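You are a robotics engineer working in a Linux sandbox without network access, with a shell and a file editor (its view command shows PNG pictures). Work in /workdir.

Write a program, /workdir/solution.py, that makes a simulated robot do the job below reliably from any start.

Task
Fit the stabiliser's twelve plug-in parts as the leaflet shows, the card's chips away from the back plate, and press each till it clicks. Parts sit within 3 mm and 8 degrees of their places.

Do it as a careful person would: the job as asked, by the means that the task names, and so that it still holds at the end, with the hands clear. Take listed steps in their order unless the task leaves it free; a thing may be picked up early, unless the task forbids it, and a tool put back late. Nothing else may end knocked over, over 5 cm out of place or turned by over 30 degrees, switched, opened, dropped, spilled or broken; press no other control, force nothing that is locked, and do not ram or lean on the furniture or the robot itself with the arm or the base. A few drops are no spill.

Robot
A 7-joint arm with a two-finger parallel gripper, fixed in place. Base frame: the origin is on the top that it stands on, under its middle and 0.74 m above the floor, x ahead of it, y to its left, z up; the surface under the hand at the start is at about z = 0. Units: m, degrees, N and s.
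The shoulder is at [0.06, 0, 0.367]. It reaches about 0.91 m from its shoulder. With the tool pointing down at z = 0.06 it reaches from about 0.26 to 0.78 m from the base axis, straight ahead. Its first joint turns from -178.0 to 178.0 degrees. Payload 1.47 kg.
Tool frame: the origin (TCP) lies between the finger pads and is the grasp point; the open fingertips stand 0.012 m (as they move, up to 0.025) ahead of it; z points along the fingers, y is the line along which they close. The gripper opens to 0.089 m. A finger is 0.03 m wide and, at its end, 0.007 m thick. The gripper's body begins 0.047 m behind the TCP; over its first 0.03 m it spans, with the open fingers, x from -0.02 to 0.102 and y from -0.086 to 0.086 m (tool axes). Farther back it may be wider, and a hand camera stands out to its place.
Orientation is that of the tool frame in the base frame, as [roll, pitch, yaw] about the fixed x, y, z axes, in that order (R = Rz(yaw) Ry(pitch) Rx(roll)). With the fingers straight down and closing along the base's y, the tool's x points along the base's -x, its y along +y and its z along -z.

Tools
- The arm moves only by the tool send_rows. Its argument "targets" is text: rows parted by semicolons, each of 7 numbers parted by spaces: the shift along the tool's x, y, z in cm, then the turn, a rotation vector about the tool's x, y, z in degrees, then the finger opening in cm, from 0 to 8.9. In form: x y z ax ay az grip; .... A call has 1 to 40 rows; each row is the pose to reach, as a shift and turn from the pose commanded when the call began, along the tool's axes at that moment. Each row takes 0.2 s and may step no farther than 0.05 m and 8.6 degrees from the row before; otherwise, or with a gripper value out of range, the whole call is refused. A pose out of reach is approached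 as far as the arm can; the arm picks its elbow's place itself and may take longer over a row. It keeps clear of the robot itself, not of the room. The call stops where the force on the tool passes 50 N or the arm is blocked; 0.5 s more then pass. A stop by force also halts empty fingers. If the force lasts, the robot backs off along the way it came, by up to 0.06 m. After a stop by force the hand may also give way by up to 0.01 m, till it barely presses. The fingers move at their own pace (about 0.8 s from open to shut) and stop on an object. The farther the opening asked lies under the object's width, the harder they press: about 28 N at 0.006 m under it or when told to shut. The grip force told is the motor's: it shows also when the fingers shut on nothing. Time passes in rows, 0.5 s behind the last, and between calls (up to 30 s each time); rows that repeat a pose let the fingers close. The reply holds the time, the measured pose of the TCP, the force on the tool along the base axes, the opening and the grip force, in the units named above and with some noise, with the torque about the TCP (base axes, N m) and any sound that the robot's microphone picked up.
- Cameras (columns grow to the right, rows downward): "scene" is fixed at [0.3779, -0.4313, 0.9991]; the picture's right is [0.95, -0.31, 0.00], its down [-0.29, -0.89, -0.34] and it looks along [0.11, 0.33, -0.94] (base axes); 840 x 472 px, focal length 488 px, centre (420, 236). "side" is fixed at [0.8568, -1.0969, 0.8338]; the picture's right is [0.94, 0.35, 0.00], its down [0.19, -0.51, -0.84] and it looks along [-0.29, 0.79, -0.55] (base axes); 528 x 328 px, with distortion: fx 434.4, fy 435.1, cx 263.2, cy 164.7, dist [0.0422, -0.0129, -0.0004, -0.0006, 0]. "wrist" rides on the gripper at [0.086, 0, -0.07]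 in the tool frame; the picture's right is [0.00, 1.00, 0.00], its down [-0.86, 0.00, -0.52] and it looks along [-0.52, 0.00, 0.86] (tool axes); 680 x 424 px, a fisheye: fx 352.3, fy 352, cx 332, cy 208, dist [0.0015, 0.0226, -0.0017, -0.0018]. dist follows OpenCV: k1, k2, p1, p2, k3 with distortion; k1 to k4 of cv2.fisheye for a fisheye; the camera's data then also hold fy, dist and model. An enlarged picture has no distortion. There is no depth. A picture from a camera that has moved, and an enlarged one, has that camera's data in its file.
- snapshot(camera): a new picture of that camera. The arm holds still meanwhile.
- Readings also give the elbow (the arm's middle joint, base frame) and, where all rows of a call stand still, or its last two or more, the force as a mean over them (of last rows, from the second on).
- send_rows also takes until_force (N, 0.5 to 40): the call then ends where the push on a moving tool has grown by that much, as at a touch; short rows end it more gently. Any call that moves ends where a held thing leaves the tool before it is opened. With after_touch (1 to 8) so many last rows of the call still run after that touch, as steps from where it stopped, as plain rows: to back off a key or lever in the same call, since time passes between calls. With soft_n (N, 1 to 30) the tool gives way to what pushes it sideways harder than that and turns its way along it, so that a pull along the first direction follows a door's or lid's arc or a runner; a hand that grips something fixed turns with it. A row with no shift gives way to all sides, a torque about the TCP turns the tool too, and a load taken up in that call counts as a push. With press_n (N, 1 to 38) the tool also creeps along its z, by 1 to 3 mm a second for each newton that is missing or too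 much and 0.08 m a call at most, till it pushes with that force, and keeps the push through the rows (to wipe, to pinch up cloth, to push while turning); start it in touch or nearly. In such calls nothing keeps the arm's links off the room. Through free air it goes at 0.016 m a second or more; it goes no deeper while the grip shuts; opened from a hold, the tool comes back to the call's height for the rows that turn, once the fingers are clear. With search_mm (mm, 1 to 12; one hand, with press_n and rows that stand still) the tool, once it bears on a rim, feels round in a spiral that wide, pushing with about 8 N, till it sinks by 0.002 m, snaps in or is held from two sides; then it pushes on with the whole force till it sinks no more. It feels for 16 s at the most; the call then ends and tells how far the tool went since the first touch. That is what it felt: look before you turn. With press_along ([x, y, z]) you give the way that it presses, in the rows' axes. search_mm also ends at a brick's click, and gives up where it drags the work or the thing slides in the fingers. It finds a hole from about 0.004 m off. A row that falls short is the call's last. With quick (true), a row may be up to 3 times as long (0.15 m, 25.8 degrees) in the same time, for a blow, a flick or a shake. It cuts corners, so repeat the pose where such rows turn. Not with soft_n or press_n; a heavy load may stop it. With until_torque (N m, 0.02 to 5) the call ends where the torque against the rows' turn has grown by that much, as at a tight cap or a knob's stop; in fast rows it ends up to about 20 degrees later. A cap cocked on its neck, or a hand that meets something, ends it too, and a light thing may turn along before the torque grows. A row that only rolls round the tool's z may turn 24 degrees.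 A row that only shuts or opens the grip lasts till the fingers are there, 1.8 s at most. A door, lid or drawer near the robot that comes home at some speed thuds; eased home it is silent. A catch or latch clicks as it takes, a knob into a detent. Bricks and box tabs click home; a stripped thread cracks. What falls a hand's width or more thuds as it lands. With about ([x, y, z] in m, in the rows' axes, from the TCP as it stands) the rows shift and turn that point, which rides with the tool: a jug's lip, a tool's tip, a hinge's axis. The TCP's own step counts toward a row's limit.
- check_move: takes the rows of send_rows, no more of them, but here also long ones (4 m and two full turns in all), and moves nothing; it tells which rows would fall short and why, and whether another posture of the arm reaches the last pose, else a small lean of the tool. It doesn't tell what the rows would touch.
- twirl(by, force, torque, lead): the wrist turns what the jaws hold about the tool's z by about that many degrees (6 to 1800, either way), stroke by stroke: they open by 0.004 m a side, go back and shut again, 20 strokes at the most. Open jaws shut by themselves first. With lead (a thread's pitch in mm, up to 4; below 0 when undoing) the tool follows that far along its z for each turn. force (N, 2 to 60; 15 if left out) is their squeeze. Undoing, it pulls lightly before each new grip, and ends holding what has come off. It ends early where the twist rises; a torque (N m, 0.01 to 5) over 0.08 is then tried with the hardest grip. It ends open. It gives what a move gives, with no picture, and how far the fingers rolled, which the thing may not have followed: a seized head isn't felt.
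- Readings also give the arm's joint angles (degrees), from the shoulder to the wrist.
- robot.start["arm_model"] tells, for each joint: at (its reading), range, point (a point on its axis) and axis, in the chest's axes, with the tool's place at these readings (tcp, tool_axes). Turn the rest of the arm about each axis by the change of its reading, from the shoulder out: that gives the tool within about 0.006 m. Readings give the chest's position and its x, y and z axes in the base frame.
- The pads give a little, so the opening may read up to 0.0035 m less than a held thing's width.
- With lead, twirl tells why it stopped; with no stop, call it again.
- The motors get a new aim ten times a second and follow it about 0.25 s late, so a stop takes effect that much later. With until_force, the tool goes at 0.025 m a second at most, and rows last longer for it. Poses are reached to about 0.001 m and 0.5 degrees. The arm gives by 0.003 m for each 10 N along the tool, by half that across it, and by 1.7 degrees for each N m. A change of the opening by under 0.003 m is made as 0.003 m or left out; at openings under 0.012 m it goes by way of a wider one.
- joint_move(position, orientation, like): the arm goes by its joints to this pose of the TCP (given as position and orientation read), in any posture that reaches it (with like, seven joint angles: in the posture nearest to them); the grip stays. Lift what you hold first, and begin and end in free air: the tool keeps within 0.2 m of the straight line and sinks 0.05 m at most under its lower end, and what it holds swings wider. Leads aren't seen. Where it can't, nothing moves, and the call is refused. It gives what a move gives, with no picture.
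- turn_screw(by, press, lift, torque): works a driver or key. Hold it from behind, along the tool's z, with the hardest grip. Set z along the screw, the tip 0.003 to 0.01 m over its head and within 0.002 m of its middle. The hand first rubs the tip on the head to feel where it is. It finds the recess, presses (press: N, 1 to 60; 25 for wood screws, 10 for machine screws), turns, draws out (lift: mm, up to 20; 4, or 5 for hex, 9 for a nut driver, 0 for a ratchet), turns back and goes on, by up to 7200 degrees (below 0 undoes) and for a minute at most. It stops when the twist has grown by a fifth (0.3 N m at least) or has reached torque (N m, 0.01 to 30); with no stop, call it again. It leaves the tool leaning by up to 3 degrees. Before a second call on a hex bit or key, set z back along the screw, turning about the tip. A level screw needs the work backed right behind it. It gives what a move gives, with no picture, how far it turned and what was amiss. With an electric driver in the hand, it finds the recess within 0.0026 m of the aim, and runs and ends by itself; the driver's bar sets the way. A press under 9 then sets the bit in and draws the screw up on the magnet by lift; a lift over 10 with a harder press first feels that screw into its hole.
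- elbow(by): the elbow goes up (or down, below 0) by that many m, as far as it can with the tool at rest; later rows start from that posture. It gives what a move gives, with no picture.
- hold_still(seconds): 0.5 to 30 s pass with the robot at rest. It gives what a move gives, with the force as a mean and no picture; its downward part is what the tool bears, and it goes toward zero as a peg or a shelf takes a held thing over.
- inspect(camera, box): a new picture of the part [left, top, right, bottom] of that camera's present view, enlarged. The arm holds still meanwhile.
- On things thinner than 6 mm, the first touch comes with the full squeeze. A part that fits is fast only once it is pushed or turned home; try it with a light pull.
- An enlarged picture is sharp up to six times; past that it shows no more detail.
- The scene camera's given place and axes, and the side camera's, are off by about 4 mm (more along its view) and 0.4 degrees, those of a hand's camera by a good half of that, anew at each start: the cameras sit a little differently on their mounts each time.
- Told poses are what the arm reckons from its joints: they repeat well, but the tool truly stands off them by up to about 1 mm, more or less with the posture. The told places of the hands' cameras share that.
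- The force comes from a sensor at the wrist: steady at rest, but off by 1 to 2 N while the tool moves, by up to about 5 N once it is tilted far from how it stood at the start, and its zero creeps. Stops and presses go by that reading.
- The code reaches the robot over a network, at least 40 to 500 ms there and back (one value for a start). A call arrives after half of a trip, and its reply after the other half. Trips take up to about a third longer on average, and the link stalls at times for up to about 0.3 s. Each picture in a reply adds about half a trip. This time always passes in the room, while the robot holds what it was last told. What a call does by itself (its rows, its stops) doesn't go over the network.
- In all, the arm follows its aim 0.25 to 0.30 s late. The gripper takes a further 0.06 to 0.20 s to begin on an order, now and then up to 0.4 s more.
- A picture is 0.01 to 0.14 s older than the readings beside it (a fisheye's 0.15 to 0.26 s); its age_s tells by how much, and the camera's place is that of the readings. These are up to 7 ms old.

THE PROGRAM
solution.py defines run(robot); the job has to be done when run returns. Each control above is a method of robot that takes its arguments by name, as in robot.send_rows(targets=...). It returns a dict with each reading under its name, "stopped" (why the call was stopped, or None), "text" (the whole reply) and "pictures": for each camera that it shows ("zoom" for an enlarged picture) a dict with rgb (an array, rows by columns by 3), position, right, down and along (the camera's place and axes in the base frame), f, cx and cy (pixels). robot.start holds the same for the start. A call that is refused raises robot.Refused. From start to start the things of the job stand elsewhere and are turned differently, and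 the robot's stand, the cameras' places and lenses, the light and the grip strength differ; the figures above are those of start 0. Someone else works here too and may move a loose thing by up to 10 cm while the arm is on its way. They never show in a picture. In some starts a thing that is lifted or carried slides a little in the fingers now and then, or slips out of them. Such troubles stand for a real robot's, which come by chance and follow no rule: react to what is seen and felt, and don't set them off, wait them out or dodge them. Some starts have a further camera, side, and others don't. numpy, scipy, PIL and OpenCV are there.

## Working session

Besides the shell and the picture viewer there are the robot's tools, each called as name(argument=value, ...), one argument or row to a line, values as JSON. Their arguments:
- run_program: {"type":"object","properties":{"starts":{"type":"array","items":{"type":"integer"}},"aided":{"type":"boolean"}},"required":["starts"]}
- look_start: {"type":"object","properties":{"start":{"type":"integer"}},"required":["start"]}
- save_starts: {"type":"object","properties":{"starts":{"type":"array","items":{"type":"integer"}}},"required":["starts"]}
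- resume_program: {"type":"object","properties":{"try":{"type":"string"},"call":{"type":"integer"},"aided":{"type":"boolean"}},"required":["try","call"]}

Start 0 reads:
time_s: 0.0
position: [0.3867, 0.1703, 0.3194]
orientation: [-180.0, 0.1, -180.0]
wrist_force: [0.0, 0.0, 0.0]
wrist_torque: [0.0, 0.0, 0.0]
width: 0.0888
grip_force: 0.0
joint angles: [57.5, -21.6, -27.4, 137.2, -11.0, 62.5, -143.1]
elbow: [0.0461, -0.0669, 0.657]
chest position: [-0.0001, -0.0, 0.367]
chest axes: [[1.0, 0.0002, 0.0], [-0.0002, 1.0, 0.0], [0.0, 0.0, 1.0]]
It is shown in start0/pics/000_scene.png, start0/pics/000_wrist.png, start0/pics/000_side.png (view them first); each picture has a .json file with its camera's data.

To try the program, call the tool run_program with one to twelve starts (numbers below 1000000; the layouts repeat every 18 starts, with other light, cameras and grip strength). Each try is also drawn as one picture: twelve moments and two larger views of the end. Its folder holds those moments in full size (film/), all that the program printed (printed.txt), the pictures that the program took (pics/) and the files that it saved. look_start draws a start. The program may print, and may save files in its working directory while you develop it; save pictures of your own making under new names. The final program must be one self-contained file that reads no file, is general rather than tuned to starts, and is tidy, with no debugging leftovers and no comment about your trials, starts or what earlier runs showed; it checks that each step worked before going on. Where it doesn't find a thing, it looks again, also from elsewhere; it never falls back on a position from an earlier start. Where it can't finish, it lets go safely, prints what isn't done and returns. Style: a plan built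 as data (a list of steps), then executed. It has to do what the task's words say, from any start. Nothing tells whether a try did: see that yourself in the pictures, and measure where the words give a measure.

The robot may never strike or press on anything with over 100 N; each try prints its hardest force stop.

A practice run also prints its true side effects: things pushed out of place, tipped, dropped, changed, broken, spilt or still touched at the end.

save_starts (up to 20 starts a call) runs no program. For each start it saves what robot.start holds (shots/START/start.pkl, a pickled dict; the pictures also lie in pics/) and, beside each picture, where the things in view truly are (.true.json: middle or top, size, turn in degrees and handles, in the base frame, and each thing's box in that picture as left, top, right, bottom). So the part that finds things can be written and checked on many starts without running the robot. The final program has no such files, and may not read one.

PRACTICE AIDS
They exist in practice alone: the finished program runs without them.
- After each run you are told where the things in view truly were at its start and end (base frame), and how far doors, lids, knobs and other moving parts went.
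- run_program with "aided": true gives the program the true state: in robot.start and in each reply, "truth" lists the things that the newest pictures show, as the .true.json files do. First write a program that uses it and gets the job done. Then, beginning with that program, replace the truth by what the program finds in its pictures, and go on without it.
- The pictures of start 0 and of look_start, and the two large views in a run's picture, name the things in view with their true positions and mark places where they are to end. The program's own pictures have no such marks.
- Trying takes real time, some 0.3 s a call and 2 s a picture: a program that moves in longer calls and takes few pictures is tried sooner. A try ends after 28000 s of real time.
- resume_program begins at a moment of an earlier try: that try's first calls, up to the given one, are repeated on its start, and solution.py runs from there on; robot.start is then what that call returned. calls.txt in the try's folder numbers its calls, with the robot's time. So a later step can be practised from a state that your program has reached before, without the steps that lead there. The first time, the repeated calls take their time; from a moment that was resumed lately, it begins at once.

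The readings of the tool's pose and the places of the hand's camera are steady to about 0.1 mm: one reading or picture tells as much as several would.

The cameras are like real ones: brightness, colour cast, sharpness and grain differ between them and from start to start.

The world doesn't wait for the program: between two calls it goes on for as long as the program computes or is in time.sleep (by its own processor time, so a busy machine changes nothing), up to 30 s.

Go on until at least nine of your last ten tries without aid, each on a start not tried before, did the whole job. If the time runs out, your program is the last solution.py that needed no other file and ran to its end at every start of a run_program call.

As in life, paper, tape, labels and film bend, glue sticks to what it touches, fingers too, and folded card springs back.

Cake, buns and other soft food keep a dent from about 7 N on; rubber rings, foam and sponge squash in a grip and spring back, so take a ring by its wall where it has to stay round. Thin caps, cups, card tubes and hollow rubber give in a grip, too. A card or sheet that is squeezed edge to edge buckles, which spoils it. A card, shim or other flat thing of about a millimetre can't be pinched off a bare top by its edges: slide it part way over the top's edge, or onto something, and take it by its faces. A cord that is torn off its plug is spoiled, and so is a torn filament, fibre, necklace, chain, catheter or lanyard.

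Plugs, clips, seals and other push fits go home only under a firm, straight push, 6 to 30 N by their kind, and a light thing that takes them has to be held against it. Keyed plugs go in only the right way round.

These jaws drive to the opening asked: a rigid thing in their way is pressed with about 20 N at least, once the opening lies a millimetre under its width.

```bash
cd /workdir; ls -laR . | head -50; cat start0/pics/*.json; nproc; free -g; python3 -V; pip list 2>/dev/null
```

```text
.:
total 16
drwxr-xr-x  4 agent agent 4096 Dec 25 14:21 .
drwxr-xr-x 22 root  root  4096 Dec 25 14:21 ..
drwxr-xr-x  2 agent agent 4096 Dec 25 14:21 pics
drwxr-xr-x  3 agent agent 4096 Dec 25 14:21 start0

./pics:
total 8
drwxr-xr-x 2 agent agent 4096 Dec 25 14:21 .
drwxr-xr-x 4 agent agent 4096 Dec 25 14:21 ..

./start0:
total 12
drwxr-xr-x 3 agent agent 4096 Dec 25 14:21 .
drwxr-xr-x 4 agent agent 4096 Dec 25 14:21 ..
drwxr-xr-x 2 agent agent 4096 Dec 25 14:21 pics

./start0/pics:
total 1356
drwxr-xr-x 2 agent agent   4096 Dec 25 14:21 .
drwxr-xr-x 3 agent agent   4096 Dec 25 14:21 ..
-rw-r--r-- 1 agent agent    198 Jan  1  1970 000_scene.json
-rw-r--r-- 1 agent agent 630193 Jan  1  1970 000_scene.png
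-rw-r--r-- 1 agent agent    278 Jan  1  1970 000_side.json
-rw-r--r-- 1 agent agent 282820 Jan  1  1970 000_side.png
-rw-r--r-- 1 agent agent    265 Jan  1  1970 000_wrist.json
-rw-r--r-- 1 agent agent 447918 Jan  1  1970 000_wrist.png
{"position": [0.3779, -0.4313, 0.9991], "right": [0.9519, -0.3065, 0.0], "down": [-0.2878, -0.894, -0.3433], "along": [0.1052, 0.3268, -0.9392], "f": 488.2, "cx": 420.0, "cy": 236.0, "age_s": 0.048}{"position": [0.8568, -1.0969, 0.8338], "right": [0.9373, 0.3485, 0.0], "down": [0.1901, -0.5113, -0.8381], "along": [-0.2921, 0.7856, -0.5455], "f": 434.4, "cx": 263.2, "cy": 164.7, "fy": 435.1, "dist": [0.0422, -0.0129, -0.0004, -0.0006, 0], "model": "radial", "age_s": 0.047}{"position": [0.3, 0.1695, 0.3891], "right": [-0.0008, 1.0, 0.0014], "down": [0.855, -0.0, 0.5186], "along": [0.5186, 0.0016, -0.855], "f": 352.3, "cx": 332.0, "cy": 208.0, "fy": 352.0, "dist": [0.0015, 0.0226, -0.0017, -0.0018], "model": "fisheye", "age_s": 0.179}2
               total        used        free      shared  buff/cache   available
Mem:               3           0           3           0           0           3
Swap:              0           0           0
Python 3.13.15
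```

View /workdir/start0/pics/000_scene.png

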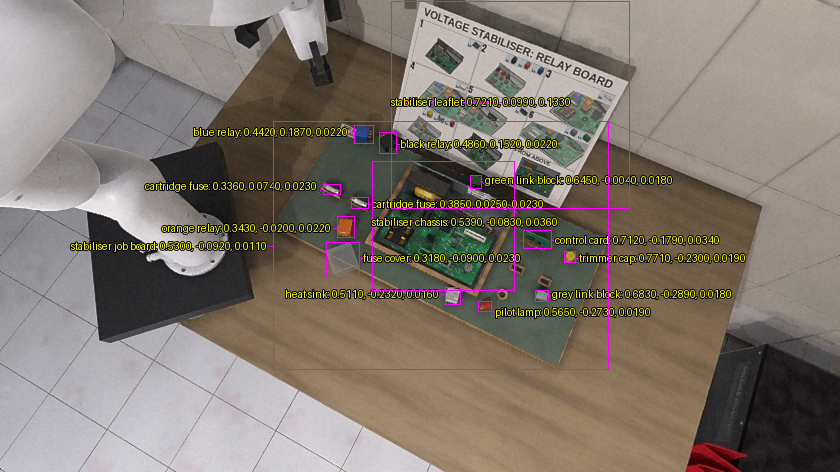

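View /workdir/start0/pics/000_wrist.png

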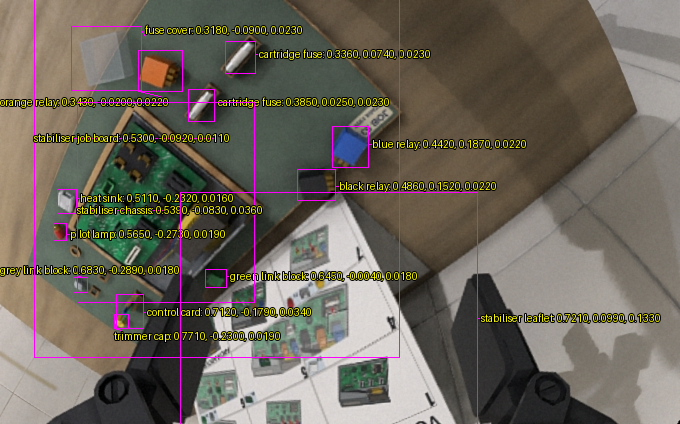

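View /workdir/start0/pics/000_side.png

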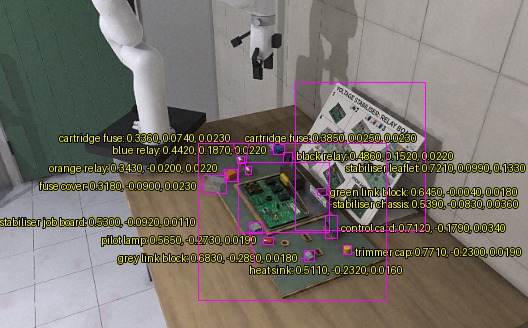

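save_starts(
  starts=[0,1,2,3,4,5,6,7,8,9,10,11,12,13,14,15,16,17],
)

```text
shots/0: start.pkl, pics/000_scene.true.json, pics/000_wrist.true.json, pics/000_side.true.json
shots/1: start.pkl, pics/000_scene.true.json, pics/000_wrist.true.json, pics/000_side.true.json
shots/2: start.pkl, pics/000_scene.true.json, pics/000_wrist.true.json, pics/000_side.true.json
shots/3: start.pkl, pics/000_scene.true.json, pics/000_wrist.true.json, pics/000_side.true.json
shots/4: start.pkl, pics/000_scene.true.json, pics/000_wrist.true.json, pics/000_side.true.json
shots/5: start.pkl, pics/000_scene.true.json, pics/000_wrist.true.json, pics/000_side.true.json
shots/6: start.pkl, pics/000_scene.true.json, pics/000_wrist.true.json, pics/000_side.true.json
shots/7: start.pkl, pics/000_scene.true.json, pics/000_wrist.true.json, pics/000_side.true.json
shots/8: start.pkl, pics/000_scene.true.json, pics/000_wrist.true.json, pics/000_side.true.json
shots/9: start.pkl, pics/000_scene.true.json, pics/000_wrist.true.json, pics/000_side.true.json
shots/10: start.pkl, pics/000_scene.true.json, pics/000_wrist.true.json, pics/000_side.true.json
shots/11: start.pkl, pics/000_scene.true.json, pics/000_wrist.true.json, pics/000_side.true.json
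shots/12: start.pkl, pics/000_scene.true.json, pics/000_wrist.true.json, pics/000_side.true.json
shots/13: start.pkl, pics/000_scene.true.json, pics/000_wrist.true.json, pics/000_side.true.json
shots/14: start.pkl, pics/000_scene.true.json, pics/000_wrist.true.json, pics/000_side.true.json
shots/15: start.pkl, pics/000_scene.true.json, pics/000_wrist.true.json, pics/000_side.true.json
shots/16: start.pkl, pics/000_scene.true.json, pics/000_wrist.true.json, pics/000_side.true.json
shots/17: start.pkl, pics/000_scene.true.json, pics/000_wrist.true.json, pics/000_side.true.json
```

```bash
cd /workdir; ls -R shots/0; python3 -c "
import pickle,json
s=pickle.load(open('shots/0/start.pkl','rb'))
for k,v in s.items():
    if k!='pictures': print(k,':',v)
for k,v in s['pictures'].items():
    print(k,{a:(b if a!='rgb' else b.shape) for a,b in v.items()})
t=json.load(open('shots/0/pics/000_scene.true.json'))
print(json.dumps(t,indent=0)[:200])
for x in (t if isinstance(t,list) else t.items()): print(x)
"; python3 -c "
import numpy,scipy,cv2,PIL;print(numpy.__version__,scipy.__version__,cv2.__version__,PIL.__version__)"; which gcc g++ cc; python3 -c "import matplotlib" ; python3 -c "import torch"; python3 -c "import sklearn"
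```

```text
shots/0:
pics
start.pkl

shots/0/pics:
000_scene.json
000_scene.png
000_scene.true.json
000_side.json
000_side.png
000_side.true.json
000_wrist.json
000_wrist.png
000_wrist.true.json
stopped : None
text : time_s: 0.0
position: [0.3867, 0.1703, 0.3194]
orientation: [-180.0, 0.1, -180.0]
wrist_force: [0.0, 0.0, 0.0]
wrist_torque: [0.0, 0.0, 0.0]
width: 0.0888
grip_force: 0.0
joint angles: [57.5, -21.6, -27.4, 137.2, -11.0, 62.5, -143.1]
elbow: [0.0461, -0.0669, 0.657]
chest position: [-0.0001, -0.0, 0.367]
chest axes: [[1.0, 0.0002, 0.0], [-0.0002, 1.0, 0.0], [0.0, 0.0, 1.0]]
time_s : 0.0
position : [0.3867, 0.1703, 0.3194]
orientation : [-180.0, 0.1, -180.0]
wrist_force : [0.0, 0.0, 0.0]
wrist_torque : [0.0, 0.0, 0.0]
width : 0.0888
grip_force : 0.0
joint angles : [57.5, -21.6, -27.4, 137.2, -11.0, 62.5, -143.1]
elbow : [0.0461, -0.0669, 0.657]
chest position : [-0.0001, -0.0, 0.367]
chest axes : [[1.0, 0.0002, 0.0], [-0.0002, 1.0, 0.0], [0.0, 0.0, 1.0]]
arm_model : {'at': [57.54, -21.58, -27.42, 137.23, -11.02, 62.5, -143.11], 'range': [[-175.0, 175.0], [-116.0, 118.0], [-175.0, 175.0], [-3.0, 181.0], [-175.0, 175.0], [-95.0, 178.0], [-175.0, 175.0]], 'point': [[0.06, 0.0, 0.0], [0.06, 0.0, 0.0], [0.0022, -0.0909, 0.2725], [0.0458, -0.0673, 0.2896], [0.3258, 0.1244, 0.1993], [0.3258, 0.1244, 0.1993], [0.3867, 0.1701, 0.1023]], 'axis': [[0.0, 0.0, 1.0], [-0.8437, 0.5368, 0.0], [-0.1974, -0.3103, 0.9299], [-0.5191, 0.8378, 0.1694], [0.7096, 0.5329, -0.461], [-0.6006, 0.7996, -0.0003], [0.0009, 0.0003, -1.0]], 'slides': [False, False, False, False, False, False, False], 'tcp': [0.3868, 0.1701, -0.0475], 'tool_axes': [[-1.0, -0.0004, -0.0009], [-0.0004, 1.0, 0.0003], [0.0009, 0.0003, -1.0]]}
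scene {'position': array([ 0.3779, -0.4313,  0.9991]), 'right': array([ 0.9519, -0.3065,  0.    ]), 'down': array([-0.2878, -0.894 , -0.3433]), 'along': array([ 0.1052,  0.3268, -0.9392]), 'f': 488.2, 'cx': 420.0, 'cy': 236.0, 'age_s': 0.048, 'rgb': (472, 840, 3)}
wrist {'position': array([0.3   , 0.1695, 0.3891]), 'right': array([-8.0e-04,  1.0e+00,  1.4e-03]), 'down': array([ 0.855 , -0.    ,  0.5186]), 'along': array([ 0.5186,  0.0016, -0.855 ]), 'f': 352.3, 'cx': 332.0, 'cy': 208.0, 'fy': 352.0, 'dist': array([ 0.0015,  0.0226, -0.0017, -0.0018]), 'model': 'fisheye', 'age_s': 0.179, 'rgb': (424, 680, 3)}
side {'position': array([ 0.8568, -1.0969,  0.8338]), 'right': array([0.9373, 0.3485, 0.    ]), 'down': array([ 0.1901, -0.5113, -0.8381]), 'along': array([-0.2921,  0.7856, -0.5455]), 'f': 434.4, 'cx': 263.2, 'cy': 164.7, 'fy': 435.1, 'dist': array([ 0.0422, -0.0129, -0.0004, -0.0006,  0.    ]), 'model': 'radial', 'age_s': 0.047, 'rgb': (328, 528, 3)}
{
"time_s": 0.0,
"things": [
{
"name": "blue relay",
"centre": [
0.442,
0.187,
0.022
],
"size": [
0.021,
0.028,
0.038
],
"yaw": 33.0,
"tilt": 90,
"foot_top_z": [
0.011,
0.032
],
"box": [
354,
125,
373
('time_s', 0.0)
('things', [{'name': 'blue relay', 'centre': [0.442, 0.187, 0.022], 'size': [0.021, 0.028, 0.038], 'yaw': 33.0, 'tilt': 90, 'foot_top_z': [0.011, 0.032], 'box': [354, 125, 373, 143]}, {'name': 'orange relay', 'centre': [0.343, -0.02, 0.022], 'size': [0.021, 0.028, 0.038], 'yaw': 61.0, 'tilt': 90, 'foot_top_z': [0.011, 0.032], 'box': [337, 216, 354, 237]}, {'name': 'black relay', 'centre': [0.486, 0.152, 0.022], 'size': [0.021, 0.028, 0.038], 'yaw': 28.0, 'tilt': 90, 'foot_top_z': [0.011, 0.032], 'box': [379, 132, 396, 153]}, {'name': 'cartridge fuse', 'centre': [0.385, 0.025, 0.023], 'size': [0.038, 0.01,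 0.01], 'yaw': -45.0, 'tilt': 0, 'foot_top_z': [0.018, 0.028], 'box': [351, 197, 368, 208]}, {'name': 'cartridge fuse', 'centre': [0.336, 0.074, 0.023], 'size': [0.038, 0.01, 0.01], 'yaw': -45.0, 'tilt': 0, 'foot_top_z': [0.018, 0.028], 'box': [323, 184, 340, 194]}, {'name': 'fuse cover', 'centre': [0.318, -0.09, 0.023], 'size': [0.054, 0.054, 0.023], 'yaw': 93.0, 'tilt': 0, 'foot_top_z': [0.011, 0.034], 'box': [326, 242, 359, 277]}, {'name': 'control card', 'centre': [0.712, -0.179, 0.034], 'size': [0.054, 0.008, 0.046], 'yaw': -45.0, 'tilt': 1, 'foot_top_z': [0.011, 0.057], 'box': [523, 230, 551, 248]}, {'name': 'green link block', 'centre': [0.645, -0.004, 0.018], 'size': [0.022, 0.013, 0.023], 'yaw': -33.0, 'tilt': 90, 'foot_top_z': [0.011, 0.024], 'box': [470, 175, 481, 188]}, {'name': 'grey link block', 'centre': [0.683, -0.289, 0.018], 'size': [0.017, 0.013, 0.023], 'yaw': -125.0, 'tilt': 90, 'foot_top_z': [0.011, 0.024], 'box': [535, 290, 548, 301]}, {'name': 'pilot lamp', 'centre': [0.565, -0.273, 0.019], 'size': [0.016, 0.016, 0.025], 'yaw': -105.0, 'tilt': 90, 'foot_top_z': [0.011, 0.027], 'box': [478, 301, 491, 311]}, {'name': 'heat sink', 'centre': [0.511, -0.232, 0.016], 'size': [0.028, 0.01, 0.026], 'yaw': 57.0, 'tilt': 90, 'foot_top_z': [0.011, 0.021], 'box': [445, 287, 460, 304]}, {'name': 'trimmer cap', 'centre': [0.771, -0.23, 0.019], 'size': [0.02, 0.019, 0.016], 'yaw': 14.0, 'tilt': 0, 'foot_top_z': [0.011, 0.027], 'box': [564, 251, 575, 262]}, {'name': 'stabiliser chassis', 'centre': [0.539, -0.083, 0.036], 'size': [0.24, 0.19, 0.05], 'yaw': -45.0, 'tilt': 0, 'foot_top_z': [0.011, 0.061], 'box': [372, 161, 514, 290]}, {'name': 'stabiliser leaflet', 'centre': [0.721, 0.099, 0.133], 'size': [0.42, 0.193, 0.265], 'yaw': -45.0, 'tilt': 0, 'foot_top_z':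 [0.0, 0.265], 'box': [391, 1, 629, 208]}, {'name': 'stabiliser job board', 'centre': [0.53, -0.092, 0.011], 'size': [0.66, 0.3, 0.021], 'yaw': -45.0, 'tilt': 0, 'foot_top_z': [0.0, 0.021], 'box': [273, 121, 608, 369]}])
2.3.5 1.16.1 4.12.0 12.3.0which: no gcc in (/usr/local/sbin:/usr/local/bin:/usr/sbin:/usr/bin:/sbin:/bin)
which: no g++ in (/usr/local/sbin:/usr/local/bin:/usr/sbin:/usr/bin:/sbin:/bin)
which: no cc in (/usr/local/sbin:/usr/local/bin:/usr/sbin:/usr/bin:/sbin:/bin)
Traceback (most recent call last):
  File "<string>", line 1, in <module>
    import matplotlib
ModuleNotFoundError: No module named 'matplotlib'
Traceback (most recent call last):
  File "<string>", line 1, in <module>
    import torch
ModuleNotFoundError: No module named 'torch'
Traceback (most recent call last):
  File "<string>", line 1, in <module>
    import sklearn
ModuleNotFoundError: No module named 'sklearn'
```

```bash
cd /workdir; mkdir -p dev view; cat > dev/mont.py <<'E'
import pickle,numpy as np,cv2
from PIL import Image
for g in range(3):
    ims=[]
    for s in range(g*6,g*6+6):
        d=pickle.load(open(f'shots/{s}/start.pkl','rb'))
        im=d['pictures']['scene']['rgb'].copy()
        print(s,im.shape,list(d['pictures']),d['position'],d['orientation'],d['pictures']['scene']['position'],d['pictures']['scene']['f'],d['pictures']['wrist']['rgb'].shape,d['pictures']['wrist']['f'],d['joint angles'])
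        im=cv2.resize(im,(840,472))
        cv2.putText(im,str(s),(10,30),0,1,(255,0,0),2)
        ims.append(im)
    Image.fromarray(np.vstack([np.hstack(ims[i:i+2]) for i in (0,2,4)])).save(f'view/m{g}.png')
E
python3 dev/mont.py
```

```text
0 (472, 840, 3) ['scene', 'wrist', 'side'] [0.3867, 0.1703, 0.3194] [-180.0, 0.1, -180.0] [ 0.3779 -0.4313  0.9991] 488.2 (424, 680, 3) 352.3 [57.5, -21.6, -27.4, 137.2, -11.0, 62.5, -143.1]
1 (472, 840, 3) ['scene', 'wrist', 'side'] [0.4583, -0.0658, 0.359] [-180.0, 0.0, -180.0] [ 0.3938 -0.4182  1.0093] 490.1 (424, 680, 3) 352.3 [-96.1, -49.8, 64.3, 122.5, 43.6, 86.1, 133.5]
2 (472, 840, 3) ['scene', 'wrist', 'side'] [0.1791, 0.3852, 0.3196] [-180.0, 0.0, -180.0] [ 0.5522 -0.0996  1.3613] 648.4 (424, 680, 3) 352.3 [65.5, -12.2, 7.0, 131.0, 1.7, 61.1, -108.6]
3 (472, 840, 3) ['scene', 'wrist', 'side'] [0.4011, 0.3531, 0.3422] [180.0, 0.0, 179.9] [ 0.3821 -0.0509  0.9575] 529.7 (424, 680, 3) 352.3 [38.9, 3.5, 7.3, 110.3, -0.5, 66.2, -133.6]
4 (472, 840, 3) ['scene', 'wrist', 'side'] [0.4489, -0.113, 0.3296] [-180.0, 0.0, -180.0] [ 0.5301 -0.0028  1.0184] 499.2 (424, 680, 3) 352.3 [-104.7, -53.2, 67.5, 125.6, 48.1, 84.3, 124.3]
5 (472, 840, 3) ['scene', 'wrist', 'side'] [0.1705, 0.4656, 0.3137] [179.9, 0.0, 179.8] [ 0.4501 -0.1741  1.0004] 524.1 (424, 680, 3) 352.3 [70.5, 2.4, 6.2, 116.4, -0.2, 61.1, -103.0]
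6 (472, 840, 3) ['scene', 'wrist', 'side'] [0.2626, -0.4493, 0.3058] [-179.9, 0.0, -180.0] [ 0.4061 -0.0325  1.0085] 555.1 (424, 680, 3) 352.3 [-63.0, 5.5, -2.8, 114.0, 0.3, 60.5, 114.0]
7 (472, 840, 3) ['scene', 'wrist', 'side'] [0.4592, -0.0566, 0.2853] [180.0, -0.1, -179.9] [0.3536 0.6711 1.3272] 648.4 (424, 680, 3) 352.3 [-96.1, -52.6, 72.6, 130.4, 50.8, 77.8, 131.8]
8 (472, 840, 3) ['scene', 'wrist', 'side'] [0.4613, 0.0344, 0.3042] [-180.0, 0.0, 179.9] [ 0.6714 -0.0103  0.989 ] 514.0 (424, 680, 3) 352.3 [84.9, -38.7, -68.9, 130.3, -38.2, 70.6, -144.1]
9 (472, 840, 3) ['scene', 'wrist', 'side'] [0.4426, -0.1355, 0.3301] [179.9, 0.0, 179.9] [ 0.7374 -0.2755  1.3014] 648.4 (424, 680, 3) 352.3 [-106.8, -50.6, 67.6, 125.6, 46.2, 82.6, 122.6]
10 (472, 840, 3) ['scene', 'wrist', 'side'] [0.3189, 0.2506, 0.2803] [180.0, 0.0, -180.0] [0.6852 0.0786 1.0094] 508.9 (424, 680, 3) 352.3 [39.4, -17.9, 4.5, 143.2, 1.7, 54.7, -137.3]
11 (472, 840, 3) ['scene', 'wrist', 'side'] [0.4786, 0.2371, 0.2845] [180.0, 0.0, -179.9] [ 0.3228 -0.2245  1.0184] 607.6 (424, 680, 3) 352.3 [9.8, 5.0, 20.1, 118.6, -2.0, 56.7, -149.0]
12 (472, 840, 3) ['scene', 'wrist', 'side'] [0.2495, 0.4672, 0.3212] [-180.0, 0.0, 180.0] [0.6322 0.0131 1.0338] 454.9 (424, 680, 3) 352.3 [62.5, 6.9, 5.7, 109.7, -0.8, 63.5, -111.5]
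13 (472, 840, 3) ['scene', 'wrist', 'side'] [0.2731, 0.3301, 0.333] [-179.9, 0.1, -179.7] [0.4939 0.0396 1.0154] 494.8 (424, 680, 3) 352.3 [51.3, -14.9, 5.5, 131.4, 1.4, 63.4, -124.4]
14 (472, 840, 3) ['scene', 'wrist', 'side'] [0.3896, 0.3651, 0.3641] [180.0, 0.0, -180.0] [ 0.4365 -0.0312  0.9849] 648.4 (424, 680, 3) 352.3 [41.5, 3.0, 6.7, 107.3, -0.4, 69.7, -131.8]
15 (472, 840, 3) ['scene', 'wrist', 'side'] [0.4595, -0.0567, 0.2857] [-179.9, 0.0, -179.9] [0.6086 0.0761 0.9981] 600.7 (424, 680, 3) 352.3 [-96.0, -52.7, 72.5, 130.5, 50.9, 77.7, 131.8]
16 (472, 840, 3) ['scene', 'wrist', 'side'] [0.4626, -0.0031, 0.3005] [-180.0, 0.0, 179.9] [0.5859 0.0459 0.9849] 488.4 (424, 680, 3) 352.3 [70.5, -27.7, -64.3, 131.9, -27.8, 63.8, -157.9]
17 (472, 840, 3) ['scene', 'wrist', 'side'] [0.2678, 0.2669, 0.2814] [180.0, 0.0, 180.0] [0.5344 0.4871 0.9757] 554.5 (424, 680, 3) 352.3 [44.6, -22.8, 7.1, 147.0, 3.3, 55.7, -130.6]
```

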